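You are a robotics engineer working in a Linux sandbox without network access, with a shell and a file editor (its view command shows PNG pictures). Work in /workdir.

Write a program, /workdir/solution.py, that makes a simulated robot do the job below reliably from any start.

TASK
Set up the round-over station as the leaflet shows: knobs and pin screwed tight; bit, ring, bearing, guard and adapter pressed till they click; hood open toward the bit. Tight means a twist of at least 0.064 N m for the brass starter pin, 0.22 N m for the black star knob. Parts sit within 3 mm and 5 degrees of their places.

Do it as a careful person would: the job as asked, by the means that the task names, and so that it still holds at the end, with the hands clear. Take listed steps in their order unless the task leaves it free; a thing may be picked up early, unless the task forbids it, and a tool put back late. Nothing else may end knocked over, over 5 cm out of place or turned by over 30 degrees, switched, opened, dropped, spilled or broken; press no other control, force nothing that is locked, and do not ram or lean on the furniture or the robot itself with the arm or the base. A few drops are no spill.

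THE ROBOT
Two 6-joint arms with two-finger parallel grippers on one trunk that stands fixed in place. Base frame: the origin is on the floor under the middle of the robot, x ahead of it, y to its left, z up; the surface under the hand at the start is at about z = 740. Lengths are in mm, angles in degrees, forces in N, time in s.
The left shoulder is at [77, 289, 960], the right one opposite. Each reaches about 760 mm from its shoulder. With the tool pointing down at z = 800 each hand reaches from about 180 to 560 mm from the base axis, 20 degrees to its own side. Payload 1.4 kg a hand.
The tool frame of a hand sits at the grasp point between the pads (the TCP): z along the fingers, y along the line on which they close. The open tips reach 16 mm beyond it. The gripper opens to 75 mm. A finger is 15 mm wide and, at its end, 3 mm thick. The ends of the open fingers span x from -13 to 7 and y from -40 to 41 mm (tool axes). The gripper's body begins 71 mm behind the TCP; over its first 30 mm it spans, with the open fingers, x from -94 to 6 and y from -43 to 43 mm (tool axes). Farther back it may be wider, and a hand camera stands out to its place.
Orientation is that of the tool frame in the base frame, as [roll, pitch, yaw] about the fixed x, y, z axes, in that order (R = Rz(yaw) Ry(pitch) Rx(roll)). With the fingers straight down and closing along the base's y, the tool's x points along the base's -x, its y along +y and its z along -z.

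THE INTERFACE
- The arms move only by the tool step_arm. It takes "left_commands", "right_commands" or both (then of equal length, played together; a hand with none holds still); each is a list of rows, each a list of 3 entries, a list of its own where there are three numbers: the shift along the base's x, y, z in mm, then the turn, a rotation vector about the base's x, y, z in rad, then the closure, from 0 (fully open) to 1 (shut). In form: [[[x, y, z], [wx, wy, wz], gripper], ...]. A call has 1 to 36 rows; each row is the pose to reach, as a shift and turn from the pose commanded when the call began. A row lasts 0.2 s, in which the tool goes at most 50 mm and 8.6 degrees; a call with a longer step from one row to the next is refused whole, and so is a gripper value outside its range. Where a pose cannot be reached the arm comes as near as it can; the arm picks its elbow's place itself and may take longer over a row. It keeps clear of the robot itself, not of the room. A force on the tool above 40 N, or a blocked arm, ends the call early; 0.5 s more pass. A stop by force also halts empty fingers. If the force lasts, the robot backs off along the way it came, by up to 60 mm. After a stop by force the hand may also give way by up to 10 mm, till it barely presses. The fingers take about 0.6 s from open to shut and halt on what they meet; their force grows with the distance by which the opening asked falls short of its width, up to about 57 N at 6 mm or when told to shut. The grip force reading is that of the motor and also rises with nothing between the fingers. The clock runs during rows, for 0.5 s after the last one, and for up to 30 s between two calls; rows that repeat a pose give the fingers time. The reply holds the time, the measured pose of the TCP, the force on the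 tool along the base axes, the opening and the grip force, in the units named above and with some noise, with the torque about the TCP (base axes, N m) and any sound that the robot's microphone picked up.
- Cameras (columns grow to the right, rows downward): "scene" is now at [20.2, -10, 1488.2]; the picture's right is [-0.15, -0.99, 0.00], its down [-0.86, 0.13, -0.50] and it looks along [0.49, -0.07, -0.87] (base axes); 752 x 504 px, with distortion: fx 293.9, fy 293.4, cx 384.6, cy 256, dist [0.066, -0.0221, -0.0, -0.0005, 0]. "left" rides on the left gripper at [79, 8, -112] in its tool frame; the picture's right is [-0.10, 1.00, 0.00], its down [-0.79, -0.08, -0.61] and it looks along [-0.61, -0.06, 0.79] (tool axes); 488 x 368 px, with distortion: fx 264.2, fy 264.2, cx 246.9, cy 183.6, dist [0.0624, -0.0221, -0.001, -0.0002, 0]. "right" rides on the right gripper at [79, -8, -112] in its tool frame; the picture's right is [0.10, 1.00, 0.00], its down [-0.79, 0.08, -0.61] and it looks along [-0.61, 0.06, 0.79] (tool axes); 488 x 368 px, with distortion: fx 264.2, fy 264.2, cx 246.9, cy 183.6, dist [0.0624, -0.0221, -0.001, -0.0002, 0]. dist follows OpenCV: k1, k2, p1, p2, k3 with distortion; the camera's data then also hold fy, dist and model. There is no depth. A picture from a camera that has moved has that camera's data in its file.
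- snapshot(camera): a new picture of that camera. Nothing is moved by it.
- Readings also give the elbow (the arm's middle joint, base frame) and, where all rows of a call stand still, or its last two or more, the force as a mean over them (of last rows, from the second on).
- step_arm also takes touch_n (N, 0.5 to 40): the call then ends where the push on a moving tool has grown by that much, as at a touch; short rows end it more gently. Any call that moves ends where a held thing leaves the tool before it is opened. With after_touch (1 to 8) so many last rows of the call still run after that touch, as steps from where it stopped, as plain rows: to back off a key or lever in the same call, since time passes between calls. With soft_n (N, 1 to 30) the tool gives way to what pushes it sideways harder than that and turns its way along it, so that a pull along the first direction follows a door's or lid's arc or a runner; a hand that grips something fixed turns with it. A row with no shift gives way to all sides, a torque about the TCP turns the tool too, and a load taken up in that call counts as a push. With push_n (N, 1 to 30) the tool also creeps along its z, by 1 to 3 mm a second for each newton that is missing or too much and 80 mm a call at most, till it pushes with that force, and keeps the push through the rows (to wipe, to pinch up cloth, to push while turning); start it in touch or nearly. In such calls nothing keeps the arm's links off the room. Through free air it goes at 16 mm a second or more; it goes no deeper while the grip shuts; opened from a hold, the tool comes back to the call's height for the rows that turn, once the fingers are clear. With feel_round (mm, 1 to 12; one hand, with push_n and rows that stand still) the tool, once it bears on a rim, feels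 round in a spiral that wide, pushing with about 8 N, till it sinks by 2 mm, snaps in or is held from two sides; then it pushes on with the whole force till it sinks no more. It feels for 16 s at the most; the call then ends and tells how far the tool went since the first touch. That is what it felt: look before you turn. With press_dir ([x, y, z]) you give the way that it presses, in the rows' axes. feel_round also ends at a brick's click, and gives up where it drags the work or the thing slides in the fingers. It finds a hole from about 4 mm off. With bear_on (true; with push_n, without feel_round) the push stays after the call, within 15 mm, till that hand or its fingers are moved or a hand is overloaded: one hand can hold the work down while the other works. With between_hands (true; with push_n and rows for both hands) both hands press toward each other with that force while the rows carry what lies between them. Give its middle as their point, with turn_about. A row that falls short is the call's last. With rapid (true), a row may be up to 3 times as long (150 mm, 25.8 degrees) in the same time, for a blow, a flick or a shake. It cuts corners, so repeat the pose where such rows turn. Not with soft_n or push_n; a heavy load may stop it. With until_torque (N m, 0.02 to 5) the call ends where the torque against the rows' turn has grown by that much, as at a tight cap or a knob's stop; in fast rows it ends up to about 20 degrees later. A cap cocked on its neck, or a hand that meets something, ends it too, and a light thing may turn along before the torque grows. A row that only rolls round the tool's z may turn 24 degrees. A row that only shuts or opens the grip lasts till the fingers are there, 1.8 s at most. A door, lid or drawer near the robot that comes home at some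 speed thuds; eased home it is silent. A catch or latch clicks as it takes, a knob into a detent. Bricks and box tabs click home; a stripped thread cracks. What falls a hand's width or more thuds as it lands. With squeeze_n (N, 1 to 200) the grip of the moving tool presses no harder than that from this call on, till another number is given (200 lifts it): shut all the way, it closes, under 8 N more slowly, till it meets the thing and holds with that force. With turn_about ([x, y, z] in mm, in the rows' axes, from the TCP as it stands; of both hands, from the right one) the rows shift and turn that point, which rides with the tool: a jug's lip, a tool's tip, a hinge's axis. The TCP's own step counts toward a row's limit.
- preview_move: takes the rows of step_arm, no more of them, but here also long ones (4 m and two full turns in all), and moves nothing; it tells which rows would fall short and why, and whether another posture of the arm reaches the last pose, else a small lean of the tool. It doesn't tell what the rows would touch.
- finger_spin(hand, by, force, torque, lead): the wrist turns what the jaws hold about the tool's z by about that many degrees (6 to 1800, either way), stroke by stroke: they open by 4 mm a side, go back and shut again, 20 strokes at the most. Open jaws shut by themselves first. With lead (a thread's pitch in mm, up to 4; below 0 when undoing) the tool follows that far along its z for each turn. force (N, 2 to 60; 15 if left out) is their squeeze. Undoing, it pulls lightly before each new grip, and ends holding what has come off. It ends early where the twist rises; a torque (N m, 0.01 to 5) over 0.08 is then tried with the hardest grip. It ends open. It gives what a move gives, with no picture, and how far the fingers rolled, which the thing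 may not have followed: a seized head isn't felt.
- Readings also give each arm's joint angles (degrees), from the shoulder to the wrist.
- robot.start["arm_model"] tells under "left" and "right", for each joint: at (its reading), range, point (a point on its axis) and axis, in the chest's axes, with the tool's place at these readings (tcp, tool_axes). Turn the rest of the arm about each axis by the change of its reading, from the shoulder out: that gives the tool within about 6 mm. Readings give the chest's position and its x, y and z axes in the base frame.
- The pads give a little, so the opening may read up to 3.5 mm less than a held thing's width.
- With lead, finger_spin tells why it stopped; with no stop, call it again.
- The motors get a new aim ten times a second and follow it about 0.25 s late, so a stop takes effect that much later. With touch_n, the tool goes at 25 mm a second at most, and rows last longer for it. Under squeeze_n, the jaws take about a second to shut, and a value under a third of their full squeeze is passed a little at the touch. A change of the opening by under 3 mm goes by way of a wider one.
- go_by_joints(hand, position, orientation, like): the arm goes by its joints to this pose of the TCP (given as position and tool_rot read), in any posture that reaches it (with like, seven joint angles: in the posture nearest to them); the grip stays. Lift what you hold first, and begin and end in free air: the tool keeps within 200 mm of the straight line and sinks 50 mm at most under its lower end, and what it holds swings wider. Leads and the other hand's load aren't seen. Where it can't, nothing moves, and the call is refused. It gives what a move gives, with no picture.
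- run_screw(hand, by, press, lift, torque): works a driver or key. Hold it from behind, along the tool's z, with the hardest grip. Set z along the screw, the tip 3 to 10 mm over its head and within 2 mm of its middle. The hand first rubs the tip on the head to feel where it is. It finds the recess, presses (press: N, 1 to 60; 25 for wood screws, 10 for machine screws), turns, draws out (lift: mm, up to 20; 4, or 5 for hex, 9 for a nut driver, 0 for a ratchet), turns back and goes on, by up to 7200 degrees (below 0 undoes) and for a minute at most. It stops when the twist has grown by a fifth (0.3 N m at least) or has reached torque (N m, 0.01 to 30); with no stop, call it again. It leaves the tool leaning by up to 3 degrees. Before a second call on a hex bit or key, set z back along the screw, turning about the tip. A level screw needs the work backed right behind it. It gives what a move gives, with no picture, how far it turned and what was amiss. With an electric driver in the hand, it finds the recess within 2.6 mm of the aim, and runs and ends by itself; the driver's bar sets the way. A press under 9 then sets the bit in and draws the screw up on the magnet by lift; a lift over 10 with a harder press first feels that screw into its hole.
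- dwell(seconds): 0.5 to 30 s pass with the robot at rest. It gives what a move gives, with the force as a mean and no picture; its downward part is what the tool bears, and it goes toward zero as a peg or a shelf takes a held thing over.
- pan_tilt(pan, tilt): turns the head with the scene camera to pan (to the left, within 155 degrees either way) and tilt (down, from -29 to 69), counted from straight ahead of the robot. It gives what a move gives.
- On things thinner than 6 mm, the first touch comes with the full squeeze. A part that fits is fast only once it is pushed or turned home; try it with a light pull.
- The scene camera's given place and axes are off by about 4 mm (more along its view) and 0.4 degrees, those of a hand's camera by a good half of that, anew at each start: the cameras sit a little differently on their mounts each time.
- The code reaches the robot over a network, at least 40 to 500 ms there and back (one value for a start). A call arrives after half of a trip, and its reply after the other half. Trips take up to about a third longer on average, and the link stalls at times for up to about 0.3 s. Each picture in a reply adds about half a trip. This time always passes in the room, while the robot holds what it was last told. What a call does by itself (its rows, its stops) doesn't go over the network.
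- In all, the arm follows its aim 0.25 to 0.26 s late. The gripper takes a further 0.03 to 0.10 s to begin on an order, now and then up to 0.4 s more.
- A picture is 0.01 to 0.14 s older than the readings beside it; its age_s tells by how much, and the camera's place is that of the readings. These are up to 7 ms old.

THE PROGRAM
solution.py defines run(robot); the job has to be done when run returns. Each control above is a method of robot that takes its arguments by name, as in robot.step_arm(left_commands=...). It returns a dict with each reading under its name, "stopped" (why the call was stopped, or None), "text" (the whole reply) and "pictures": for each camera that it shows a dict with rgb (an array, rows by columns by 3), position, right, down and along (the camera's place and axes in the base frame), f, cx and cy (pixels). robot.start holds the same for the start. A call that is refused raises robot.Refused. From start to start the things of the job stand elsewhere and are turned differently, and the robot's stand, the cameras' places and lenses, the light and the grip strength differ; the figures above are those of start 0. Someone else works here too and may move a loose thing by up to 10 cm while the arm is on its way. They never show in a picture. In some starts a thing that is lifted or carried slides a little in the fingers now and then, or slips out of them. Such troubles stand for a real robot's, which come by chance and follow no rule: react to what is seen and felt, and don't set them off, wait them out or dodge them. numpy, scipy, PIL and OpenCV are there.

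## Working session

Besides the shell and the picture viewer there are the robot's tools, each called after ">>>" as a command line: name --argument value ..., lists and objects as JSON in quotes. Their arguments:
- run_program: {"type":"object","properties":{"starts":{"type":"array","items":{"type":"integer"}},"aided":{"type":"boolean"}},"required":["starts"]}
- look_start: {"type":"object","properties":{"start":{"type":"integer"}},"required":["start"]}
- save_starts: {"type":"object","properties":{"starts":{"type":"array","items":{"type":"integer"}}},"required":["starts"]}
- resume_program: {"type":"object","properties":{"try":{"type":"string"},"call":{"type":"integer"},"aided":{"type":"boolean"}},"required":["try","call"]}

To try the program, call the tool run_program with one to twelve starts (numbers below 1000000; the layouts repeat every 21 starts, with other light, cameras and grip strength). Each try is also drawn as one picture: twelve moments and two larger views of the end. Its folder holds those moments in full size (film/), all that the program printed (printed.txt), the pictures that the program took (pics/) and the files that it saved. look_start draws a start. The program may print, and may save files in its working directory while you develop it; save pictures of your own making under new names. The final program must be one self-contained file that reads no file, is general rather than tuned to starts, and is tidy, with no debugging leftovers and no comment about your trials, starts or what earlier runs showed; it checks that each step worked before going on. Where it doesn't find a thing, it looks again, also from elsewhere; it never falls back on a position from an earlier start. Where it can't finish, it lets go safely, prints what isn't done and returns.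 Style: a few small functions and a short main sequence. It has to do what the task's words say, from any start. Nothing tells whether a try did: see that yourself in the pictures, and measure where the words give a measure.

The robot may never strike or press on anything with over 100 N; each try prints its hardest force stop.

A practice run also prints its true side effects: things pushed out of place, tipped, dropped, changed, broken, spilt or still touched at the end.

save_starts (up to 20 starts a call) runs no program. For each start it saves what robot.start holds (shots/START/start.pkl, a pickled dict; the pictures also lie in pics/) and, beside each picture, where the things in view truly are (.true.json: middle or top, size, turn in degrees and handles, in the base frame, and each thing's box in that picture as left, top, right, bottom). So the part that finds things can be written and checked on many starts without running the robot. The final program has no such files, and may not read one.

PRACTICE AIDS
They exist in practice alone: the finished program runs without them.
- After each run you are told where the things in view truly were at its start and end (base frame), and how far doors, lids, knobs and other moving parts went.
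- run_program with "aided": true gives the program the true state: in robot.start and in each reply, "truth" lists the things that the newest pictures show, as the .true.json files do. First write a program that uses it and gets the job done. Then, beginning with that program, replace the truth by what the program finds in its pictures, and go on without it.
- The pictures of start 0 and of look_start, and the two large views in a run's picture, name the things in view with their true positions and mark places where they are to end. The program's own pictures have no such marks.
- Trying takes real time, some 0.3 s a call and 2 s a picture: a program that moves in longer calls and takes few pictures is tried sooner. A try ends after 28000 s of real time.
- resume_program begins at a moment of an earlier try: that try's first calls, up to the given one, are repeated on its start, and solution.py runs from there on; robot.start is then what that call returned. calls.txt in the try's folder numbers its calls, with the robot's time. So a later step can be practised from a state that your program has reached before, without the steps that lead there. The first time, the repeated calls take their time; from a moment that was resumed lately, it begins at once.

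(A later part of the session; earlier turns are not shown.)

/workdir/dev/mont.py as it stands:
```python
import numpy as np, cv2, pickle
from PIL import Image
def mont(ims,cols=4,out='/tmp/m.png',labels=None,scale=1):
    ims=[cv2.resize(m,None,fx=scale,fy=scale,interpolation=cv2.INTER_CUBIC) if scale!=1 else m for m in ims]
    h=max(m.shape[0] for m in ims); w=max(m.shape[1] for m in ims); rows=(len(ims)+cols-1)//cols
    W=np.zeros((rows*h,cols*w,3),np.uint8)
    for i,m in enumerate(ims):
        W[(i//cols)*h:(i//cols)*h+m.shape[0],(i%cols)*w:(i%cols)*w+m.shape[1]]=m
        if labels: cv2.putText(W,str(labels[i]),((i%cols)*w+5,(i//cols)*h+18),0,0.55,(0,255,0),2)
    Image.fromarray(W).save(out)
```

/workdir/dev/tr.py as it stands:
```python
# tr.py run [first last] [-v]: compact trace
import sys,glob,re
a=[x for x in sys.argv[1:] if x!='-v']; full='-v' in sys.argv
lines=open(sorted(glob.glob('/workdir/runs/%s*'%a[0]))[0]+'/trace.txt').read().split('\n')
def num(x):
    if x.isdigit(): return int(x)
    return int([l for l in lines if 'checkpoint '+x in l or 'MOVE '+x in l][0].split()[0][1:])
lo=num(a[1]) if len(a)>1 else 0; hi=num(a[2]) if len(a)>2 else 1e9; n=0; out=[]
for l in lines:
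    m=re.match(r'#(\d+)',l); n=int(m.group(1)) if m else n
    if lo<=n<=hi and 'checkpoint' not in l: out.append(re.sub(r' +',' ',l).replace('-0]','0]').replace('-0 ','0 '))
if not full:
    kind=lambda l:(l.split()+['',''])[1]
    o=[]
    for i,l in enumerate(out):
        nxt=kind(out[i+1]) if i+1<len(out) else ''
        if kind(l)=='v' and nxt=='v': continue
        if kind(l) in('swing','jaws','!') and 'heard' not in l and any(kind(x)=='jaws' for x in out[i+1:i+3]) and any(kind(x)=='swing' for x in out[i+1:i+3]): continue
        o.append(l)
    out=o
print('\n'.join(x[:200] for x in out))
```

>>> run_program --starts '[504,505,506,507,508,509,510,512,513,514,515,516]' --aided true

```text
start 504: the program ran to its end; ended at 337 s after 129 calls; force stops 0; side effects: none; picture: runs/037_start504/film.png
truly, at the start (base frame, mm): aluminium fence middle [552.0, -369.0, 769.0], turned 4.0 degrees; grey dust hood middle [360.0, -235.0, 767.0], turned -78.0 degrees; yellow featherboard middle [523.0, 307.0, 786.0], turned -83.0 degrees; yellow featherboard middle [533.0, 225.0, 786.0], turned -83.0 degrees; yellow round-over bit middle [334.0, 290.0, 769.0], turned -83.0 degrees; red insert ring middle [452.0, 297.0, 769.0], turned -83.0 degrees; guide bearing middle [346.0, 195.0, 767.0], turned -83.0 degrees; brass starter pin middle [340.0, 242.0, 769.0], turned -83.0 degrees; orange bit guard middle [463.0, 218.0, 777.0], turned -83.0 degrees; blue hose adapter middle [605.0, -148.0, 762.0], turned -111.0 degrees; black star knob middle [388.0, 289.0, 786.0], turned -83.0 degrees; black star knob middle [398.0, 209.0, 786.0], turned -83.0 degrees; drilled bit holder middle [435.0, 254.0, 763.0], turned -83.0 degrees; brown slat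 middle [513.0, 407.0, 760.0], turned 0.0 degrees
truly, at the end (base frame, mm): aluminium fence middle [552.0, -369.0, 769.0], turned 4.0 degrees; grey dust hood middle [360.0, -235.0, 767.0], turned -78.0 degrees; yellow featherboard middle [523.0, 307.0, 786.0], turned -83.0 degrees; yellow featherboard middle [533.0, 225.0, 786.0], turned -83.0 degrees; yellow round-over bit middle [440.0, -30.0, 771.0], turned -30.0 degrees; red insert ring middle [440.0, -30.0, 776.0], turned -138.0 degrees; guide bearing middle [346.0, 195.0, 767.0], turned -83.0 degrees; brass starter pin middle [340.0, 242.0, 769.0], turned -83.0 degrees; orange bit guard middle [463.0, 218.0, 777.0], turned -83.0 degrees; blue hose adapter middle [605.0, -148.0, 762.0], turned -111.0 degrees; black star knob middle [388.0, 289.0, 786.0], turned -83.0 degrees; black star knob middle [398.0, 209.0, 786.0], turned -83.0 degrees; red slat middle [513.0, 440.0, 760.0], turned 0.0 degrees; brown slat middle [513.0, 407.0, 760.0], turned 0.0 degrees; cream slat middle [513.0, 473.0, 760.0], turned 0.0 degrees; brown slat middle [513.0, 506.0, 760.0], turned 0.0 degrees
Trouble: the ring does not sit fast in its place.
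Trouble: no grip brings the ring to its place.
Trouble: no grip brings the ring to its place.
Trouble: no grip brings the ring to its place.
Stopped: the ring could not be mounted. Not done: ring, bearing, pin, fence, left knob, right knob, hood, adapter, right featherboard, left featherboard, guard.

start 505: the program ran to its end; ended at 1834 s after 801 calls; force stops 0; side effects: none; picture: runs/037_start505/film.png
truly, at the start (base frame, mm): aluminium fence middle [460.0, -452.0, 769.0], turned -6.0 degrees; grey dust hood middle [294.0, -234.0, 767.0], turned -96.0 degrees; yellow featherboard middle [515.0, 197.0, 786.0], turned -94.0 degrees; yellow featherboard middle [510.0, 116.0, 786.0], turned -94.0 degrees; yellow round-over bit middle [326.0, 217.0, 769.0], turned -94.0 degrees; red insert ring middle [444.0, 201.0, 769.0], turned -94.0 degrees; guide bearing middle [320.0, 121.0, 767.0], turned -94.0 degrees; brass starter pin middle [323.0, 169.0, 769.0], turned -94.0 degrees; orange bit guard middle [440.0, 121.0, 777.0], turned -94.0 degrees; blue hose adapter middle [547.0, -343.0, 762.0], turned -118.0 degrees; black star knob middle [380.0, 205.0, 786.0], turned -94.0 degrees; black star knob middle [374.0, 125.0, 786.0], turned -94.0 degrees; brown slat middle [513.0, 406.0, 760.0], turned 0.0 degrees; cream slat middle [513.0, 373.0, 760.0], turned 0.0 degrees; red slat middle [513.0, 439.0, 760.0], turned 0.0 degrees; red slat middle [513.0, 340.0, 760.0], turned 0.0 degrees
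truly, at the end (base frame, mm): aluminium fence middle [493.0, -130.0, 809.0], turned -90.0 degrees; grey dust hood middle [497.0, -129.0, 807.0], turned -90.0 degrees; yellow featherboard middle [455.0, -37.0, 830.0], turned -90.0 degrees; yellow featherboard middle [454.0, -222.0, 830.0], turned -90.0 degrees; yellow round-over bit middle [440.0, -130.0, 771.0], turned -126.0 degrees; red insert ring middle [440.0, -130.0, 776.0], turned -126.0 degrees; guide bearing middle [440.0, -130.0, 791.0], turned -172.0 degrees; brass starter pin middle [390.0, -195.0, 791.0], turned 142.0 degrees; orange bit guard middle [437.0, -129.0, 829.0], turned -90.0 degrees; blue hose adapter middle [497.0, -129.0, 839.0], turned -94.0 degrees; black star knob middle [508.0, -30.0, 814.0], turned -173.0 degrees; black star knob middle [508.0, -230.0, 814.0], turned -168.0 degrees; red slat middle [513.0, 439.0, 760.0], turned 0.0 degrees; brown slat middle [513.0, 406.0, 760.0], turned 0.0 degrees; cream slat middle [513.0, 472.0, 760.0], turned 0.0 degrees; cream slat middle [513.0, 373.0, 760.0], turned 0.0 degrees
The ring sits fully home, though its click was not heard.
The adapter sits fully home, though its click was not heard.
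The station is set up.

start 506: the program ran to its end; ended at 449 s after 195 calls; force stops 0; side effects: none; picture: runs/037_start506/film.png
truly, at the start (base frame, mm): aluminium fence middle [508.0, -427.0, 769.0], turned -2.0 degrees; grey dust hood middle [359.0, -217.0, 767.0], turned -70.0 degrees; yellow featherboard middle [598.0, 214.0, 786.0], turned -108.0 degrees; yellow featherboard middle [572.0, 136.0, 786.0], turned -108.0 degrees; yellow round-over bit middle [421.0, 280.0, 769.0], turned -108.0 degrees; red insert ring middle [530.0, 236.0, 769.0], turned -108.0 degrees; guide bearing middle [390.0, 189.0, 767.0], turned -108.0 degrees; brass starter pin middle [405.0, 235.0, 769.0], turned -108.0 degrees; orange bit guard middle [506.0, 159.0, 777.0], turned -108.0 degrees; black star knob middle [469.0, 256.0, 786.0], turned -108.0 degrees; black star knob middle [444.0, 180.0, 786.0], turned -108.0 degrees; cream slat middle [563.0, 423.0, 760.0], turned 0.0 degrees; red slat middle [563.0, 390.0, 760.0], turned 0.0 degrees; brown slat middle [563.0, 456.0, 760.0], turned 0.0 degrees; brown slat middle [563.0, 357.0, 760.0], turned 0.0 degrees; red slat middle [563.0, 489.0, 760.0], turned 0.0 degrees
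truly, at the end (base frame, mm): aluminium fence middle [508.0, -427.0, 769.0], turned -2.0 degrees; grey dust hood middle [359.0, -217.0, 767.0], turned -70.0 degrees; yellow featherboard middle [598.0, 214.0, 786.0], turned -108.0 degrees; yellow featherboard middle [572.0, 136.0, 786.0], turned -108.0 degrees; yellow round-over bit middle [490.0, -80.0, 771.0], turned -138.0 degrees; red insert ring middle [490.0, -80.0, 776.0], turned -114.0 degrees; guide bearing middle [390.0, 189.0, 767.0], turned -108.0 degrees; brass starter pin middle [405.0, 235.0, 769.0], turned -108.0 degrees; orange bit guard middle [506.0, 159.0, 777.0], turned -108.0 degrees; blue hose adapter middle [546.0, -312.0, 762.0], turned -77.0 degrees; black star knob middle [469.0, 256.0, 786.0], turned -108.0 degrees; black star knob middle [444.0, 180.0, 786.0], turned -108.0 degrees; brown slat middle [563.0, 456.0, 760.0], turned 0.0 degrees; cream slat middle [563.0, 423.0, 760.0], turned 0.0 degrees; red slat middle [563.0, 489.0, 760.0], turned 0.0 degrees; red slat middle [563.0, 390.0, 760.0], turned 0.0 degrees
Trouble: the bit does not sit fast in its place.
Trouble: the fingers met something beside the bit.
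Trouble: the ring does not sit fast in its place.
Trouble: no grip brings the ring to its place.
Trouble: the fingers missed the ring.
Trouble: the fingers missed the ring.
Trouble: the fingers missed the ring.
Trouble: no grip brings the ring to its place.
Stopped: the ring could not be mounted. Not done: ring, bearing, pin, fence, left knob, right knob, hood, adapter, right featherboard, left featherboard, guard.

start 507: the program ran to its end; ended at 406 s after 175 calls; force stops 1, the hardest at 45 N; side effects: none; picture: runs/037_start507/film.png
truly, at the start (base frame, mm): aluminium fence middle [543.0, -368.0, 769.0], turned 2.0 degrees; grey dust hood middle [363.0, -249.0, 767.0], turned -65.0 degrees; yellow featherboard middle [614.0, 259.0, 786.0], turned -110.0 degrees; yellow featherboard middle [585.0, 182.0, 786.0], turned -110.0 degrees; yellow round-over bit middle [438.0, 331.0, 769.0], turned -110.0 degrees; red insert ring middle [546.0, 283.0, 769.0], turned -110.0 degrees; guide bearing middle [405.0, 241.0, 767.0], turned -110.0 degrees; brass starter pin middle [422.0, 286.0, 769.0], turned -110.0 degrees; orange bit guard middle [520.0, 207.0, 777.0], turned -110.0 degrees; blue hose adapter middle [626.0, -182.0, 762.0], turned -63.0 degrees; black star knob middle [486.0, 305.0, 786.0], turned -110.0 degrees; black star knob middle [459.0, 230.0, 786.0], turned -110.0 degrees; red slat middle [513.0, 440.0, 760.0], turned 0.0 degrees; cream slat middle [513.0, 473.0, 760.0], turned 0.0 degrees; brown slat middle [513.0, 407.0, 760.0], turned 0.0 degrees; brown slat middle [513.0, 506.0, 760.0], turned 0.0 degrees
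truly, at the end (base frame, mm): aluminium fence middle [543.0, -368.0, 769.0], turned 2.0 degrees; grey dust hood middle [363.0, -249.0, 767.0], turned -65.0 degrees; yellow featherboard middle [614.0, 259.0, 786.0], turned -110.0 degrees; yellow featherboard middle [585.0, 182.0, 786.0], turned -110.0 degrees; yellow round-over bit middle [440.0, -30.0, 771.0], turned -114.0 degrees; red insert ring middle [440.0, -30.0, 776.0], turned -129.0 degrees; guide bearing middle [405.0, 241.0, 767.0], turned -110.0 degrees; brass starter pin middle [422.0, 286.0, 769.0], turned -110.0 degrees; orange bit guard middle [520.0, 207.0, 777.0], turned -110.0 degrees; blue hose adapter middle [626.0, -182.0, 762.0], turned -63.0 degrees; black star knob middle [486.0, 305.0, 786.0], turned -110.0 degrees; black star knob middle [459.0, 230.0, 786.0], turned -110.0 degrees; red slat middle [513.0, 440.0, 760.0], turned 0.0 degrees; cream slat middle [513.0, 473.0, 760.0], turned 0.0 degrees; brown slat middle [513.0, 407.0, 760.0], turned 0.0 degrees; brown slat middle [513.0, 506.0, 760.0], turned 0.0 degrees
Trouble: the ring does not sit fast in its place.
Trouble: no grip brings the ring to its place.
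Trouble: the fingers missed the ring.
Trouble: the fingers missed the ring.
Trouble: no grip brings the ring to its place.
Trouble: no grip brings the ring to its place.
Stopped: the ring could not be mounted. Not done: ring, bearing, pin, fence, left knob, right knob, hood, adapter, right featherboard, left featherboard, guard.

start 508: the program ran to its end; ended at 448 s after 178 calls; force stops 1, the hardest at 40 N; side effects: none; picture: runs/037_start508/film.png
truly, at the start (base frame, mm): aluminium fence middle [522.0, -370.0, 769.0], turned 0.0 degrees; grey dust hood middle [327.0, -206.0, 767.0], turned -77.0 degrees; yellow featherboard middle [626.0, 277.0, 786.0], turned -87.0 degrees; yellow featherboard middle [630.0, 195.0, 786.0], turned -87.0 degrees; yellow round-over bit middle [437.0, 276.0, 769.0], turned -87.0 degrees; red insert ring middle [555.0, 273.0, 769.0], turned -87.0 degrees; guide bearing middle [441.0, 180.0, 767.0], turned -87.0 degrees; brass starter pin middle [439.0, 228.0, 769.0], turned -87.0 degrees; orange bit guard middle [560.0, 193.0, 777.0], turned -87.0 degrees; black star knob middle [491.0, 270.0, 786.0], turned -87.0 degrees; black star knob middle [495.0, 190.0, 786.0], turned -87.0 degrees; red slat middle [513.0, 440.0, 760.0], turned 0.0 degrees; brown slat middle [513.0, 407.0, 760.0], turned 0.0 degrees; cream slat middle [513.0, 473.0, 760.0], turned 0.0 degrees; brown slat middle [513.0, 506.0, 760.0], turned 0.0 degrees; slotted slat holder middle [513.0, 489.0, 747.0], turned -90.0 degrees
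truly, at the end (base frame, mm): aluminium fence middle [522.0, -370.0, 769.0], turned 0.0 degrees; grey dust hood middle [327.0, -206.0, 767.0], turned -77.0 degrees; yellow featherboard middle [626.0, 277.0, 786.0], turned -87.0 degrees; yellow featherboard middle [630.0, 195.0, 786.0], turned -87.0 degrees; yellow round-over bit middle [440.0, -30.0, 771.0], turned -126.0 degrees; red insert ring middle [440.0, -30.0, 776.0], turned -112.0 degrees; guide bearing middle [441.0, 180.0, 767.0], turned -87.0 degrees; brass starter pin middle [439.0, 228.0, 769.0], turned -87.0 degrees; orange bit guard middle [560.0, 193.0, 777.0], turned -87.0 degrees; blue hose adapter middle [527.0, -276.0, 762.0], turned -72.0 degrees; black star knob middle [491.0, 270.0, 786.0], turned -87.0 degrees; black star knob middle [495.0, 190.0, 786.0], turned -87.0 degrees; red slat middle [513.0, 440.0, 760.0], turned 0.0 degrees; cream slat middle [513.0, 473.0, 760.0], turned 0.0 degrees; brown slat middle [513.0, 407.0, 760.0], turned 0.0 degrees; brown slat middle [513.0, 506.0, 760.0], turned 0.0 degrees
Trouble: the ring does not sit fast in its place.
Trouble: the fingers missed the ring.
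Trouble: the fingers missed the ring.
Trouble: the fingers missed the ring.
Trouble: no grip brings the ring to its place.
Trouble: no grip brings the ring to its place.
Stopped: the ring could not be mounted. Not done: ring, bearing, pin, fence, left knob, right knob, hood, adapter, right featherboard, left featherboard, guard.

start 509: the program ran to its end; ended at 1256 s after 526 calls; force stops 0; side effects: none; picture: runs/037_start509/film.png
truly, at the start (base frame, mm): aluminium fence middle [394.0, -364.0, 769.0], turned -1.0 degrees; grey dust hood middle [343.0, -217.0, 767.0], turned -114.0 degrees; yellow featherboard middle [529.0, 282.0, 786.0], turned -81.0 degrees; yellow featherboard middle [542.0, 201.0, 786.0], turned -81.0 degrees; yellow round-over bit middle [341.0, 259.0, 769.0], turned -81.0 degrees; red insert ring middle [459.0, 270.0, 769.0], turned -81.0 degrees; guide bearing middle [356.0, 165.0, 767.0], turned -81.0 degrees; brass starter pin middle [348.0, 212.0, 769.0], turned -81.0 degrees; orange bit guard middle [472.0, 191.0, 777.0], turned -81.0 degrees; blue hose adapter middle [586.0, -214.0, 762.0], turned -120.0 degrees; black star knob middle [395.0, 260.0, 786.0], turned -81.0 degrees; black star knob middle [408.0, 181.0, 786.0], turned -81.0 degrees; red slat middle [513.0, 440.0, 760.0], turned 0.0 degrees; cream slat middle [513.0, 473.0, 760.0], turned 0.0 degrees; brown slat middle [513.0, 407.0, 760.0], turned 0.0 degrees; brown slat middle [513.0, 506.0, 760.0], turned 0.0 degrees
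truly, at the end (base frame, mm): aluminium fence middle [394.0, -364.0, 769.0], turned -1.0 degrees; grey dust hood middle [343.0, -217.0, 767.0], turned -114.0 degrees; yellow featherboard middle [529.0, 282.0, 786.0], turned -81.0 degrees; yellow featherboard middle [542.0, 201.0, 786.0], turned -81.0 degrees; yellow round-over bit middle [440.0, -30.0, 771.0], turned 117.0 degrees; red insert ring middle [440.0, -30.0, 776.0], turned -112.0 degrees; guide bearing middle [356.0, 164.0, 767.0], turned -81.0 degrees; brass starter pin middle [348.0, 212.0, 769.0], turned -81.0 degrees; orange bit guard middle [472.0, 191.0, 777.0], turned -81.0 degrees; blue hose adapter middle [586.0, -214.0, 762.0], turned -120.0 degrees; black star knob middle [313.0, 393.0, 754.0], turned 38.0 degrees; black star knob middle [408.0, 181.0, 786.0], turned -81.0 degrees; red slat middle [513.0, 440.0, 760.0], turned 0.0 degrees; cream slat middle [513.0, 473.0, 760.0], turned 0.0 degrees; brown slat middle [513.0, 407.0, 760.0], turned 0.0 degrees; brown slat middle [513.0, 506.0, 760.0], turned 0.0 degrees
Trouble: the bit slipped out of the fingers.
Trouble: the fingers met something beside the bit.
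Trouble: the bit does not go in.
Trouble: the bit slid in the fingers.
Trouble: the fingers met something beside the bit.
Trouble: the fingers met something beside the bit.
Trouble: the fingers met something beside the bit.
Trouble: the fingers met something beside the bit.
Trouble: the fingers met something beside the bit.
Trouble: the bit does not sit fast in its place.
Trouble: the ring does not sit fast in its place.
Trouble: no grip brings the ring to its place.
Trouble: the fingers missed the ring.
Trouble: the fingers missed the ring.
Trouble: no grip brings the ring to its place.
Trouble: no grip brings the ring to its place.
Stopped: the ring could not be mounted. Not done: ring, bearing, pin, fence, left knob, right knob, hood, adapter, right featherboard, left featherboard, guard.

start 510: the program ran to its end; ended at 674 s after 304 calls; force stops 0; side effects: none; picture: runs/037_start510/film.png
truly, at the start (base frame, mm): aluminium fence middle [490.0, -395.0, 769.0], turned -3.0 degrees; grey dust hood middle [372.0, -245.0, 767.0], turned -92.0 degrees; yellow featherboard middle [634.0, 223.0, 786.0], turned -96.0 degrees; yellow featherboard middle [626.0, 141.0, 786.0], turned -96.0 degrees; yellow round-over bit middle [447.0, 249.0, 769.0], turned -96.0 degrees; red insert ring middle [563.0, 229.0, 769.0], turned -96.0 degrees; guide bearing middle [437.0, 154.0, 767.0], turned -96.0 degrees; brass starter pin middle [442.0, 201.0, 769.0], turned -96.0 degrees; orange bit guard middle [556.0, 149.0, 777.0], turned -96.0 degrees; blue hose adapter middle [515.0, -254.0, 762.0], turned -69.0 degrees; black star knob middle [500.0, 236.0, 786.0], turned -96.0 degrees; black star knob middle [491.0, 156.0, 786.0], turned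 -96.0 degrees; cream slat middle [563.0, 423.0, 760.0], turned 0.0 degrees; brown slat middle [563.0, 456.0, 760.0], turned 0.0 degrees; red slat middle [563.0, 390.0, 760.0], turned 0.0 degrees; red slat middle [563.0, 489.0, 760.0], turned 0.0 degrees
truly, at the end (base frame, mm): aluminium fence middle [490.0, -395.0, 769.0], turned -3.0 degrees; grey dust hood middle [372.0, -245.0, 767.0], turned -92.0 degrees; yellow featherboard middle [634.0, 223.0, 786.0], turned -96.0 degrees; yellow featherboard middle [626.0, 141.0, 786.0], turned -96.0 degrees; yellow round-over bit middle [490.0, -80.0, 771.0], turned -126.0 degrees; red insert ring middle [490.0, -80.0, 776.0], turned -116.0 degrees; guide bearing middle [437.0, 154.0, 767.0], turned -96.0 degrees; brass starter pin middle [442.0, 201.0, 769.0], turned -96.0 degrees; orange bit guard middle [556.0, 149.0, 777.0], turned -96.0 degrees; blue hose adapter middle [515.0, -254.0, 762.0], turned -69.0 degrees; black star knob middle [500.0, 236.0, 786.0], turned -96.0 degrees; black star knob middle [491.0, 156.0, 786.0], turned -96.0 degrees; brown slat middle [563.0, 456.0, 760.0], turned 0.0 degrees; cream slat middle [563.0, 423.0, 760.0], turned 0.0 degrees; red slat middle [563.0, 489.0, 760.0], turned 0.0 degrees; red slat middle [563.0, 390.0, 760.0], turned 0.0 degrees
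Trouble: the bit does not sit fast in its place.
Trouble: the fingers met something beside the bit.
Trouble: the ring does not sit fast in its place.
Trouble: the fingers missed the ring.
Trouble: the fingers missed the ring.
Trouble: the fingers missed the ring.
Trouble: the fingers missed the ring.
Trouble: the fingers missed the ring.
Trouble: the fingers missed the ring.
Trouble: the fingers missed the ring.
Trouble: the fingers missed the ring.
Trouble: the fingers missed the ring.
Trouble: the fingers met something beside the ring.
Trouble: no grip brings the ring to its place.
Stopped: the ring could not be mounted. Not done: ring, bearing, pin, fence, left knob, right knob, hood, adapter, right featherboard, left featherboard, guard.

start 512: the program ran to its end; ended at 1618 s after 686 calls; force stops 0; side effects: none; picture: runs/037_start512/film.png
truly, at the start (base frame, mm): aluminium fence middle [440.0, -359.0, 769.0], turned -4.0 degrees; grey dust hood middle [334.0, -231.0, 767.0], turned -82.0 degrees; yellow featherboard middle [495.0, 251.0, 786.0], turned -88.0 degrees; yellow featherboard middle [497.0, 169.0, 786.0], turned -88.0 degrees; yellow round-over bit middle [305.0, 252.0, 769.0], turned -88.0 degrees; red insert ring middle [424.0, 248.0, 769.0], turned -88.0 degrees; guide bearing middle [308.0, 156.0, 767.0], turned -88.0 degrees; brass starter pin middle [307.0, 204.0, 769.0], turned -88.0 degrees; orange bit guard middle [427.0, 168.0, 777.0], turned -88.0 degrees; blue hose adapter middle [486.0, -213.0, 762.0], turned -90.0 degrees; black star knob middle [360.0, 246.0, 786.0], turned -88.0 degrees; black star knob middle [362.0, 166.0, 786.0], turned -88.0 degrees; red slat middle [513.0, 440.0, 760.0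], turned 0.0 degrees; brown slat middle [513.0, 407.0, 760.0], turned 0.0 degrees; cream slat middle [513.0, 473.0, 760.0], turned 0.0 degrees; brown slat middle [513.0, 506.0, 760.0], turned 0.0 degrees
truly, at the end (base frame, mm): aluminium fence middle [493.0, -30.0, 809.0], turned -90.0 degrees; grey dust hood middle [497.0, -30.0, 807.0], turned -90.0 degrees; yellow featherboard middle [455.0, 62.0, 830.0], turned -89.0 degrees; yellow featherboard middle [455.0, -122.0, 830.0], turned -90.0 degrees; yellow round-over bit middle [440.0, -30.0, 771.0], turned -31.0 degrees; red insert ring middle [440.0, -30.0, 776.0], turned -113.0 degrees; guide bearing middle [440.0, -30.0, 791.0], turned -87.0 degrees; brass starter pin middle [390.0, -95.0, 791.0], turned -126.0 degrees; orange bit guard middle [437.0, -30.0, 829.0], turned -90.0 degrees; blue hose adapter middle [497.0, -30.0, 839.0], turned -151.0 degrees; black star knob middle [508.0, 70.0, 814.0], turned -72.0 degrees; black star knob middle [508.0, -130.0, 814.0], turned -155.0 degrees; red slat middle [513.0, 440.0, 760.0], turned 0.0 degrees; brown slat middle [513.0, 407.0, 760.0], turned 0.0 degrees; cream slat middle [513.0, 473.0, 760.0], turned 0.0 degrees; brown slat middle [513.0, 506.0, 760.0], turned 0.0 degrees
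The ring sits fully home, though its click was not heard.
The adapter sits fully home, though its click was not heard.
The station is set up.

start 513: the program ran to its end; ended at 536 s after 194 calls; force stops 0; side effects: none; picture: runs/037_start513/film.png
truly, at the start (base frame, mm): aluminium fence middle [502.0, -358.0, 769.0], turned 2.0 degrees; grey dust hood middle [340.0, -217.0, 767.0], turned -111.0 degrees; yellow featherboard middle [526.0, 248.0, 786.0], turned -93.0 degrees; yellow featherboard middle [522.0, 166.0, 786.0], turned -93.0 degrees; yellow round-over bit middle [338.0, 267.0, 769.0], turned -93.0 degrees; red insert ring middle [455.0, 252.0, 769.0], turned -93.0 degrees; guide bearing middle [332.0, 171.0, 767.0], turned -93.0 degrees; brass starter pin middle [335.0, 219.0, 769.0], turned -93.0 degrees; orange bit guard middle [452.0, 172.0, 777.0], turned -93.0 degrees; blue hose adapter middle [520.0, -243.0, 762.0], turned -92.0 degrees; black star knob middle [391.0, 255.0, 786.0], turned -93.0 degrees; black star knob middle [386.0, 176.0, 786.0], turned -93.0 degrees; drilled bit holder middle [431.0, 213.0, 763.0], turned -93.0 degrees
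truly, at the end (base frame, mm): aluminium fence middle [502.0, -358.0, 769.0], turned 2.0 degrees; grey dust hood middle [340.0, -217.0, 767.0], turned -111.0 degrees; yellow featherboard middle [526.0, 248.0, 786.0], turned -93.0 degrees; yellow featherboard middle [522.0, 166.0, 786.0], turned -93.0 degrees; yellow round-over bit middle [440.0, -30.0, 771.0], turned -16.0 degrees; red insert ring middle [440.0, -30.0, 776.0], turned -125.0 degrees; guide bearing middle [332.0, 171.0, 767.0], turned -93.0 degrees; brass starter pin middle [335.0, 219.0, 769.0], turned -93.0 degrees; orange bit guard middle [452.0, 172.0, 777.0], turned -93.0 degrees; blue hose adapter middle [520.0, -243.0, 762.0], turned -92.0 degrees; black star knob middle [391.0, 255.0, 786.0], turned -93.0 degrees; black star knob middle [386.0, 176.0, 786.0], turned -93.0 degrees; red slat middle [513.0, 440.0, 760.0], turned 0.0 degrees; cream slat middle [513.0, 473.0, 760.0], turned 0.0 degrees; brown slat middle [513.0, 407.0, 760.0], turned 0.0 degrees; brown slat middle [513.0, 506.0, 760.0], turned 0.0 degrees
Trouble: the ring does not sit fast in its place.
Trouble: no grip brings the ring to its place.
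Trouble: the fingers missed the ring.
Trouble: the fingers missed the ring.
Trouble: the fingers missed the ring.
Trouble: no grip brings the ring to its place.
Stopped: the ring could not be mounted. Not done: ring, bearing, pin, fence, left knob, right knob, hood, adapter, right featherboard, left featherboard, guard.

start 514: the program ran to its end; ended at 507 s after 219 calls; force stops 0; side effects: none; picture: runs/037_start514/film.png
truly, at the start (base frame, mm): aluminium fence middle [469.0, -353.0, 769.0], turned -4.0 degrees; grey dust hood middle [325.0, -217.0, 767.0], turned -82.0 degrees; yellow featherboard middle [585.0, 295.0, 786.0], turned -84.0 degrees; yellow featherboard middle [594.0, 213.0, 786.0], turned -84.0 degrees; yellow round-over bit middle [396.0, 283.0, 769.0], turned -84.0 degrees; red insert ring middle [514.0, 287.0, 769.0], turned -84.0 degrees; guide bearing middle [406.0, 187.0, 767.0], turned -84.0 degrees; brass starter pin middle [401.0, 235.0, 769.0], turned -84.0 degrees; orange bit guard middle [524.0, 207.0, 777.0], turned -84.0 degrees; blue hose adapter middle [542.0, -208.0, 762.0], turned -107.0 degrees; black star knob middle [451.0, 280.0, 786.0], turned -84.0 degrees; black star knob middle [459.0, 201.0, 786.0], turned -84.0 degrees; red slat middle [513.0, 440.0, 760.0], turned 0.0 degrees; brown slat middle [513.0, 407.0, 760.0], turned 0.0 degrees; cream slat middle [513.0, 473.0, 760.0], turned 0.0 degrees; brown slat middle [513.0, 506.0, 760.0], turned 0.0 degrees
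truly, at the end (base frame, mm): aluminium fence middle [469.0, -353.0, 769.0], turned -4.0 degrees; grey dust hood middle [325.0, -217.0, 767.0], turned -82.0 degrees; yellow featherboard middle [585.0, 295.0, 786.0], turned -84.0 degrees; yellow featherboard middle [594.0, 213.0, 786.0], turned -84.0 degrees; yellow round-over bit middle [440.0, -30.0, 771.0], turned -114.0 degrees; red insert ring middle [440.0, -30.0, 776.0], turned -116.0 degrees; guide bearing middle [406.0, 187.0, 767.0], turned -84.0 degrees; brass starter pin middle [401.0, 235.0, 769.0], turned -84.0 degrees; orange bit guard middle [524.0, 207.0, 777.0], turned -84.0 degrees; blue hose adapter middle [542.0, -208.0, 762.0], turned -107.0 degrees; black star knob middle [451.0, 280.0, 786.0], turned -84.0 degrees; black star knob middle [459.0, 200.0, 786.0], turned -84.0 degrees; red slat middle [513.0, 440.0, 760.0], turned 0.0 degrees; brown slat middle [513.0, 407.0, 760.0], turned 0.0 degrees; cream slat middle [513.0, 473.0, 760.0], turned 0.0 degrees; brown slat middle [513.0, 506.0, 760.0], turned 0.0 degrees
Trouble: the bit does not sit fast in its place.
Trouble: the fingers met something beside the bit.
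Trouble: the ring does not sit fast in its place.
Trouble: no grip brings the ring to its place.
Trouble: the fingers missed the ring.
Trouble: the fingers missed the ring.
Trouble: no grip brings the ring to its place.
Trouble: the fingers missed the ring.
Stopped: the ring could not be mounted. Not done: ring, bearing, pin, fence, left knob, right knob, hood, adapter, right featherboard, left featherboard, guard.

start 515: the program ran to its end; ended at 342 s after 137 calls; force stops 0; side effects: none; picture: runs/037_start515/film.png
truly, at the start (base frame, mm): aluminium fence middle [459.0, -352.0, 769.0], turned -5.0 degrees; grey dust hood middle [304.0, -208.0, 767.0], turned -70.0 degrees; yellow featherboard middle [525.0, 276.0, 786.0], turned -102.0 degrees; yellow featherboard middle [507.0, 196.0, 786.0], turned -102.0 degrees; yellow round-over bit middle [341.0, 324.0, 769.0], turned -102.0 degrees; red insert ring middle [455.0, 290.0, 769.0], turned -102.0 degrees; guide bearing middle [321.0, 230.0, 767.0], turned -102.0 degrees; brass starter pin middle [331.0, 277.0, 769.0], turned -102.0 degrees; orange bit guard middle [439.0, 212.0, 777.0], turned -102.0 degrees; blue hose adapter middle [541.0, -230.0, 762.0], turned -69.0 degrees; black star knob middle [392.0, 304.0, 786.0], turned -102.0 degrees; black star knob middle [375.0, 226.0, 786.0], turned -102.0 degrees; red slat middle [513.0, 440.0, 760.0], turned 0.0 degrees; cream slat middle [513.0, 473.0, 760.0], turned 0.0 degrees; brown slat middle [513.0, 407.0, 760.0], turned 0.0 degrees; brown slat middle [513.0, 506.0, 760.0], turned 0.0 degrees
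truly, at the end (base frame, mm): aluminium fence middle [459.0, -352.0, 769.0], turned -5.0 degrees; grey dust hood middle [304.0, -208.0, 767.0], turned -70.0 degrees; yellow featherboard middle [525.0, 276.0, 786.0], turned -102.0 degrees; yellow featherboard middle [507.0, 196.0, 786.0], turned -102.0 degrees; yellow round-over bit middle [440.0, -30.0, 771.0], turned -114.0 degrees; red insert ring middle [440.0, -30.0, 776.0], turned -126.0 degrees; guide bearing middle [321.0, 230.0, 767.0], turned -102.0 degrees; brass starter pin middle [331.0, 277.0, 769.0], turned -102.0 degrees; orange bit guard middle [439.0, 212.0, 777.0], turned -102.0 degrees; blue hose adapter middle [541.0, -230.0, 762.0], turned -69.0 degrees; black star knob middle [392.0, 304.0, 786.0], turned -102.0 degrees; black star knob middle [375.0, 226.0, 786.0], turned -102.0 degrees; red slat middle [513.0, 440.0, 760.0], turned 0.0 degrees; cream slat middle [513.0, 473.0, 760.0], turned 0.0 degrees; brown slat middle [513.0, 407.0, 760.0], turned 0.0 degrees; drilled bit holder middle [425.0, 256.0, 763.0], turned -102.0 degrees
Trouble: the ring does not sit fast in its place.
Trouble: no grip brings the ring to its place.
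Trouble: no grip brings the ring to its place.
Trouble: no grip brings the ring to its place.
Stopped: the ring could not be mounted. Not done: ring, bearing, pin, fence, left knob, right knob, hood, adapter, right featherboard, left featherboard, guard.

start 516: the program ran to its end; ended at 433 s after 183 calls; force stops 0; side effects: none; picture: runs/037_start516/film.png
truly, at the start (base frame, mm): aluminium fence middle [488.0, -303.0, 769.0], turned -5.0 degrees; grey dust hood middle [459.0, -186.0, 767.0], turned -88.0 degrees; yellow featherboard middle [614.0, 339.0, 786.0], turned -93.0 degrees; yellow featherboard middle [609.0, 257.0, 786.0], turned -93.0 degrees; yellow round-over bit middle [425.0, 356.0, 769.0], turned -93.0 degrees; red insert ring middle [542.0, 342.0, 769.0], turned -93.0 degrees; guide bearing middle [420.0, 260.0, 767.0], turned -93.0 degrees; brass starter pin middle [422.0, 308.0, 769.0], turned -93.0 degrees; orange bit guard middle [539.0, 262.0, 777.0], turned -93.0 degrees; blue hose adapter middle [531.0, -182.0, 762.0], turned -85.0 degrees; black star knob middle [478.0, 345.0, 786.0], turned -93.0 degrees; black star knob middle [474.0, 265.0, 786.0], turned -93.0 degrees; brown slat middle [563.0, 457.0, 760.0], turned 0.0 degrees; red slat middle [563.0, 490.0, 760.0], turned 0.0 degrees; cream slat middle [563.0, 523.0, 760.0], turned 0.0 degrees; brown slat middle [563.0, 556.0, 760.0], turned 0.0 degrees
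truly, at the end (base frame, mm): aluminium fence middle [488.0, -303.0, 769.0], turned -5.0 degrees; grey dust hood middle [459.0, -186.0, 767.0], turned -88.0 degrees; yellow featherboard middle [614.0, 339.0, 786.0], turned -93.0 degrees; yellow featherboard middle [609.0, 257.0, 786.0], turned -93.0 degrees; yellow round-over bit middle [490.0, 20.0, 771.0], turned -114.0 degrees; red insert ring middle [490.0, 20.0, 776.0], turned -126.0 degrees; guide bearing middle [420.0, 260.0, 767.0], turned -93.0 degrees; brass starter pin middle [422.0, 308.0, 769.0], turned -93.0 degrees; orange bit guard middle [539.0, 262.0, 777.0], turned -93.0 degrees; blue hose adapter middle [531.0, -182.0, 762.0], turned -85.0 degrees; black star knob middle [478.0, 345.0, 786.0], turned -93.0 degrees; black star knob middle [474.0, 265.0, 786.0], turned -93.0 degrees; brown slat middle [563.0, 457.0, 760.0], turned 0.0 degrees; drilled bit holder middle [518.0, 303.0, 763.0], turned -93.0 degrees; red slat middle [563.0, 490.0, 760.0], turned 0.0 degrees; cream slat middle [563.0, 523.0, 760.0], turned 0.0 degrees
Trouble: the ring does not sit fast in its place.
Trouble: no grip brings the ring to its place.
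Trouble: the fingers missed the ring.
Trouble: no grip brings the ring to its place.
Trouble: the fingers missed the ring.
Trouble: the fingers missed the ring.
Stopped: the ring could not be mounted. Not done: ring, bearing, pin, fence, left knob, right knob, hood, adapter, right featherboard, left featherboard, guard.
```

```bash
cd /workdir/dev; cat lib.py | head -40; python3 tr.py 037_start504 0 125 | tail -62
```

```text
import os; os.environ['OMP_NUM_THREADS']='1'; os.environ['OPENBLAS_NUM_THREADS']='1'
import sys,pickle,time,glob,json
sys.path.insert(0,'/workdir/dev')
for f in sorted(glob.glob(os.environ.get('SRC','/workdir/src')+'/s[0-9]*.py')): exec(compile(open(f).read(),f,'exec'))
from mont import mont
np.set_printoptions(precision=1,suppress=True,linewidth=200)
def tool_of(r,h): return pose(r[h+'_position'],Rotation.from_euler('xyz',r[h+'_tool_rot'],degrees=True).as_rotvec())
def q_of(r,h): return np.radians(np.delete(r[h+'_joint angles'],2))
def overlay(world,pic,scale=2,names=None,gamma=1):
    im=cv2.resize(pic.rgb,None,fx=scale,fy=scale,interpolation=cv2.INTER_CUBIC).clip(0,255)
    im=(255*(im/255)**gamma).astype(np.uint8)
    e=Edges(world,pic,names or [n for n in world.things if n!='table']+list(HANDS),world.scene(),9000)
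    for p,m in zip(e.pixels,e.normals):
        t=m[::-1]*(1,-1)*0.5; a=((p+t+.5)*scale-.5)*16; b=((p-t+.5)*scale-.5)*16
        cv2.line(im,tuple(a.astype(int)),tuple(b.astype(int)),(0,255,0),1,cv2.LINE_AA,4)
    return im
def ps(T): return '(%.1f %.1f %.1f y%.1f t%.1f)'%(*T[:3,3],yaw_of(T)/DEG,tilt_of(T)/DEG)

def load(run): return pickle.load(open(sorted(glob.glob('/workdir/runs/%s*'%run))[0]+'/log.pkl','rb'))
def picture_of(l):
    cam=l['kw']['camera']; d=dict(l['reply']['pictures'][cam])
    if d['rgb'].ndim<3: d['rgb']=cv2.imdecode(d['rgb'],1)
    return Picture(d,cam)
#48 leave
#50 look plate 0.88 bit 0.87 (427.3 -32.7 747.1 y59.9 t0.5) <440 -30 771 y60 t0>
#50 MOVE ring left (436.4 294.9 785.8 y7.0 t14.9) > plate True (424.4 -29.8 792.9 y-47.9 t15.0)
#52 look plate 0.94 holder 0.83 ring 0.60 (442.1 295.7 766.1 y6.9 t0.1) <452 297 769 y7 t0> <346 195 767 y7 t0>
#54 v [-0.1 -0.4 21.3|-0.2 -0.3 -0.2] [0 0 1]
#55 look plate 0.91 holder 0.79 ring 0.61 (442.1 295.7 766.0 y6.9 t0.1) <452 297 769 y7 t0> <346 195 767 y7 t0>
#57 v [-0.3 0.2 0.0|0.1 0.2 0.4] [-1 0 1]
#58 jaws 54.3 [-1 0 1]
#60 look plate 0.89 ring 0.90 (442.4 295.4 801.2 y6.8 t0.0) <452 297 804 y7 t0> <346 195 767 y7 t0>
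#60 insert
#63 look plate 0.84 ring 0.87 (429.0 -30.8 815.5 y-47.9 t0.6) <441 -30 819 y-47 t1> <346 195 767 y7 t0>
#64 v [0.4 -0.2 15.5|0.4 -0.2 0.2] [0 0 1]
#65 look plate 0.82 ring 0.80 (428.1 -31.0 788.6 y-48.2 t0.4) <440 -30 792 y-48 t1> <346 195 767 y7 t0>
#69 v [0.2 0.4 3.7|0.0 0.2 0.1] [-1 1 5]
#70 look plate 0.75 ring 0.76 (427.5 -31.2 777.2 y-48.3 t0.4) <440 -30 781 y-48 t0> <346 195 767 y7 t0>
#70 let_go
#72 jaws 64.5 [0 0 1]
#74 jaws 42.7 [1 -1 -1]
#75 look plate 0.74 ring 0.76 (426.7 -30.7 775.0 y-48.2 t1.9) <440 -30 778 y-48 t0> <346 195 767 y7 t0>
#83 v [1.5 -0.9 3.7|-0.4 -0.2 0.0] [-1 1 1]
#83 press
#84 ! heard snap
#84 (deaf)
#84 push 8 (425.2 -28.5 795.1 y-48.4 t15.5) [-1 0 7] <0.07 0.01 0.00>
#85 push 12 (425.1 -28.8 794.1 y-48.5 t15.5) [-2 2 12] <0.06 -0.02 0.05>
#86 push 15 (425.1 -28.7 793.8 y-48.5 t15.5) [-2 1 15] <0.07 0.05 0.01>
#88 jaws 42.7 [0 0 0]
#89 look plate 0.77 ring 0.77 (427.7 -31.3 773.8 y-48.4 t2.3) <440 -30 776 y-48 t0> <346 195 767 y7 t0>
#90 v [1.6 -2.2 3.2|-0.7 -0.5 -0.1] [0 1 -1]
#90 press
#91 push 8 (425.8 -28.8 795.3 y-48.4 t15.5) [-1 1 7] <0.05 0.01 0.00>
#92 push 12 (425.4 -29.0 794.7 y-48.4 t15.6) [-2 1 12] <0.08 0.03 0.02>
#93 push 15 (425.7 -28.7 794.0 y-48.4 t15.5) [-3 2 15] <0.12 0.05 0.02>
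#95 jaws 42.7 [-1 1 0]
#96 look plate 0.82 ring 0.82 (427.9 -31.4 773.8 y-48.4 t2.2) <440 -30 776 y-48 t0> <346 195 767 y7 t0>
#97 v [2.3 -2.5 3.6|-0.8 -0.6 -0.1] [-1 1 0]
#97 press
#98 push 8 (425.9 -29.1 795.9 y-48.5 t15.6) [-1 1 7] <0.04 0.04 0.02>
#99 push 12 (425.3 -29.3 794.3 y-48.5 t15.6) [-2 1 12] <0.07 0.00 -0.02>
#100 push 15 (425.3 -29.3 794.2 y-48.5 t15.6) [-2 1 16] <0.08 0.06 0.01>
#102 jaws 42.7 [-1 1 0]
#103 look plate 0.80 ring 0.81 (427.9 -31.5 773.9 y-48.4 t2.5) <440 -30 776 y-48 t0> <346 195 767 y7 t0>
#104 v [1.5 -1.6 3.3|-0.7 -0.5 -0.1] [-1 1 0]
#104 press
#105 push 8 (424.9 -29.2 795.2 y-48.5 t15.6) [-1 1 7] <0.06 0.02 -0.02>
#106 push 12 (425.2 -28.9 794.6 y-48.5 t15.5) [-2 2 12] <0.04 0.03 0.00>
#107 push 15 (425.3 -28.6 794.2 y-48.5 t15.5) [-2 2 16] <0.06 0.01 -0.01>
#107 leave
#109 look plate 0.77 ring 0.87 (427.2 -31.4 774.5 y-48.3 t2.6) <440 -30 776 y-48 t0> <346 195 767 y7 t0>
#109 PRINT Trouble: the ring does not sit fast in its place.
#109 withdraw
#110 jaws 70.4 [2 -2 0]
#111 PRINT Trouble: no grip brings the ring to its place.
#111 locate
#115 look plate 0.77 holder 0.80
#115 search ring True (427.1 -30.8 774.8 y-138.5 t0.3) <440 -30 776 y-48 t0> <346 195 767 y7 t0> 48/1.00/0.54/427,-30,y-138,t0 44/1.00/0.53/427,-30,y131,t0 44/1.00/0.53/427,-30,y41,t0
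#119 look plate 0.95 holder 0.57
#119 search ring True (427.3 -30.3 774.8 y-49.0 t0.3) <440 -30 776 y-48 t0> <346 195 767 y7 t0> 60/0.99/0.64/427,-30,y41,t0 60/1.00/0.63/427,-30,y-48,t0 59/1.00/0.63/427,-30,y131,t0
#119 PRINT Trouble: no grip brings the ring to its place.
#119 locate
#123 look plate 0.77 holder 0.81
#123 search ring True (427.7 -31.1 774.8 y41.4 t0.3) <440 -30 776 y-48 t0> <346 195 767 y7 t0> 53/1.00/0.55/427,-31,y41,t0 52/1.00/0.55/427,-31,y-48,t0 50/1.00/0.55/427,-31,y131,t0
```

```bash
cd /workdir/dev; grep -l "adapter does not sit" ../runs/*/printed.txt; echo; grep -l "bit does not sit" ../runs/0[23]*/printed.txt; echo; grep -l "ring does not sit" ../runs/0[23]*/printed.txt | grep -v 037; for s in 504 505 506 507 508 509 510 512 513 514 515 516; do grep -A3 " leave" ../runs/037_start$s/trace.txt | grep " ring " | head -1 | cut -c1-110; done; python3 tr.py 037_start506 20 ring | tail -42
```

```text
../runs/019_start0/printed.txt

../runs/033_start421/printed.txt
../runs/037_start506/printed.txt
../runs/037_start509/printed.txt
../runs/037_start510/printed.txt
../runs/037_start514/printed.txt

../runs/022_start12/printed.txt
../runs/022_start7/printed.txt
../runs/025_start138/printed.txt
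../runs/026_start130/printed.txt
../runs/026_start139/printed.txt
../runs/027_start202/printed.txt
../runs/027_start203/printed.txt
../runs/028_start317/printed.txt
../runs/028_start318/printed.txt
../runs/028_start319/printed.txt
../runs/028_start320/printed.txt
../runs/028_start321/printed.txt
../runs/028_start322/printed.txt
../runs/028_start324/printed.txt
../runs/028_start325/printed.txt
../runs/028_start327/printed.txt
../runs/028_start328/printed.txt
../runs/028_start329/printed.txt
../runs/028_start330/printed.txt
../runs/029_start203/printed.txt
../runs/031_start320/printed.txt
../runs/033_start444/printed.txt
#50 MOVE ring left (436.4 294.9 785.8 y7.0 t14.9) > plate True (424.4 -29.8 792.9 y-47.9 t15.0)
#43 MOVE ring left (443.8 193.2 785.6 y-16.6 t30.0) > plate True (438.5 -133.1 793.0 y-49.1 t30.0)
#87 MOVE ring left (524.4 235.6 785.5 y-30.8 t30.0) > plate True (481.7 -79.4 793.0 y-36.3 t30.0)
#48 MOVE ring left (538.7 276.9 785.6 y-21.2 t20.0) > plate True (429.4 -29.4 793.2 y-36.8 t20.0)
#48 MOVE ring left (549.6 264.4 785.7 y-10.0 t20.0) > plate True (431.1 -34.1 793.2 y-36.5 t20.0)
#408 MOVE ring left (454.4 263.8 785.7 y-3.9 t20.0) > plate True (432.3 -33.9 793.0 y-36.8 t20.0)
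#85 MOVE ring left (554.1 234.5 785.6 y-18.0 t30.0) > plate True (480.2 -73.6 793.0 y-36.2 t30.0)
#46 MOVE ring left (423.2 245.9 785.7 y-10.4 t20.0) > plate True (440.5 -28.9 793.2 y-35.7 t20.0)
#46 MOVE ring left (447.3 251.2 785.6 y-3.6 t20.0) > plate True (431.4 -27.8 793.2 y-36.2 t20.0)
#83 MOVE ring left (503.9 291.4 785.7 y-5.9 t20.0) > plate True (431.5 -23.7 793.2 y-35.7 t20.0)
#59 MOVE ring left (450.1 295.7 785.6 y-12.5 t20.0) > plate True (434.1 -22.1 793.2 y-36.0 t20.0)
#52 MOVE ring left (540.5 339.6 785.7 y-3.3 t20.0) > plate True (488.1 20.7 793.2 y-36.2 t20.0)
#36 (deaf)
#36 push 8 (482.0 -83.5 789.2 y-47.8 t30.1) [-3 3 7] <0.12 -0.26 0.01>
#37 push 12 (481.6 -83.4 788.6 y-47.8 t30.1) [-4 3 12] <0.09 -0.17 0.05>
#38 push 15 (481.5 -83.4 787.7 y-47.8 t30.1) [-4 3 15] <0.12 -0.12 0.05>
#45 press
#46 push 8 (482.3 -83.3 789.2 y-47.8 t30.1) [-2 2 6] <0.03 -0.04 0.02>
#47 push 12 (481.7 -83.4 788.5 y-47.8 t30.1) [-4 3 12] <0.03 -0.11 0.04>
#48 push 15 (481.5 -83.4 787.8 y-47.8 t30.1) [-4 3 15] <0.03 -0.10 0.05>
#48 let_go
#49 jaws 38.6 [-4 5 11]
#49 leave
#51 look plate 0.94 bit 0.91 (485.2 -87.4 746.6 y-49.8 t0.4) <490 -80 771 y-48 t0>
#51 PRINT Trouble: the bit does not sit fast in its place.
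#51 withdraw
#52 jaws 47.7 [2 -2 -1]
#53 MOVE bit right (482.8 -85.8 791.0 y-37.9 t9.7) > plate True (481.9 -88.3 790.4 y23.3 t10.0)
#57 look plate 0.90 bit 0.77 (487.8 -84.4 747.0 y-49.0 t0.4) <490 -80 771 y-48 t0>
#59 v [-0.7 0.1 22.7|0.1 0.2 -0.7] [0 0 1]
#60 look plate 0.82 bit 0.82 (487.6 -84.4 747.1 y-49.0 t0.4) <490 -80 771 y-48 t0>
#62 v [0.2 -0.6 4.7|-0.1 0.1 0.3] [2 1 12]
#62 PRINT Trouble: the fingers met something beside the bit.
#62 withdraw
#63 jaws 55.2 [2 1 12]
#64 MOVE bit right (484.4 -84.1 791.5 y-1.0 t10.2) > plate True (485.3 -86.5 790.4 y47.7 t9.9)
#66 look plate 0.92 bit 0.82 (487.8 -84.1 747.1 y-49.2 t0.3) <490 -80 771 y-48 t0>
#68 v [0.9 0.4 22.2|0.3 -0.4 0.3] [0 0 1]
#69 look plate 0.84 bit 0.86 (487.7 -83.9 747.1 y-49.2 t0.3) <490 -80 771 y-48 t0>
#71 v [-0.7 0.8 -0.5|0.1 0.4 0.4] [0 0 1]
#72 jaws 30.5 [2 1 5]
#72 press
#73 push 8 (483.4 -82.4 790.2 y-0.7 t10.1) [1 0 8] <0.10 0.06 0.07>
#74 push 12 (483.3 -82.4 789.6 y-0.7 t10.1) [-1 -1 12] <0.05 -0.03 -0.01>
#75 push 15 (483.1 -82.5 789.1 y-0.7 t10.1) [-1 -1 15] <0.06 0.00 -0.03>
#83 ! heard pop
#83 press
#84 ! heard snap
#84 push 8 (483.4 -82.7 789.8 y-0.8 t10.1) [-1 0 5] <-0.03 0.02 0.04>
#84 let_go
#85 jaws 37.7 [-1 -1 10]
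#85 leave
#87 look plate 0.89 bit 0.91 (487.7 -83.7 747.1 y-49.4 t0.1) <490 -80 771 y-48 t0>
#87 MOVE ring left (524.4 235.6 785.5 y-30.8 t30.0) > plate True (481.7 -79.4 793.0 y-36.3 t30.0)
```

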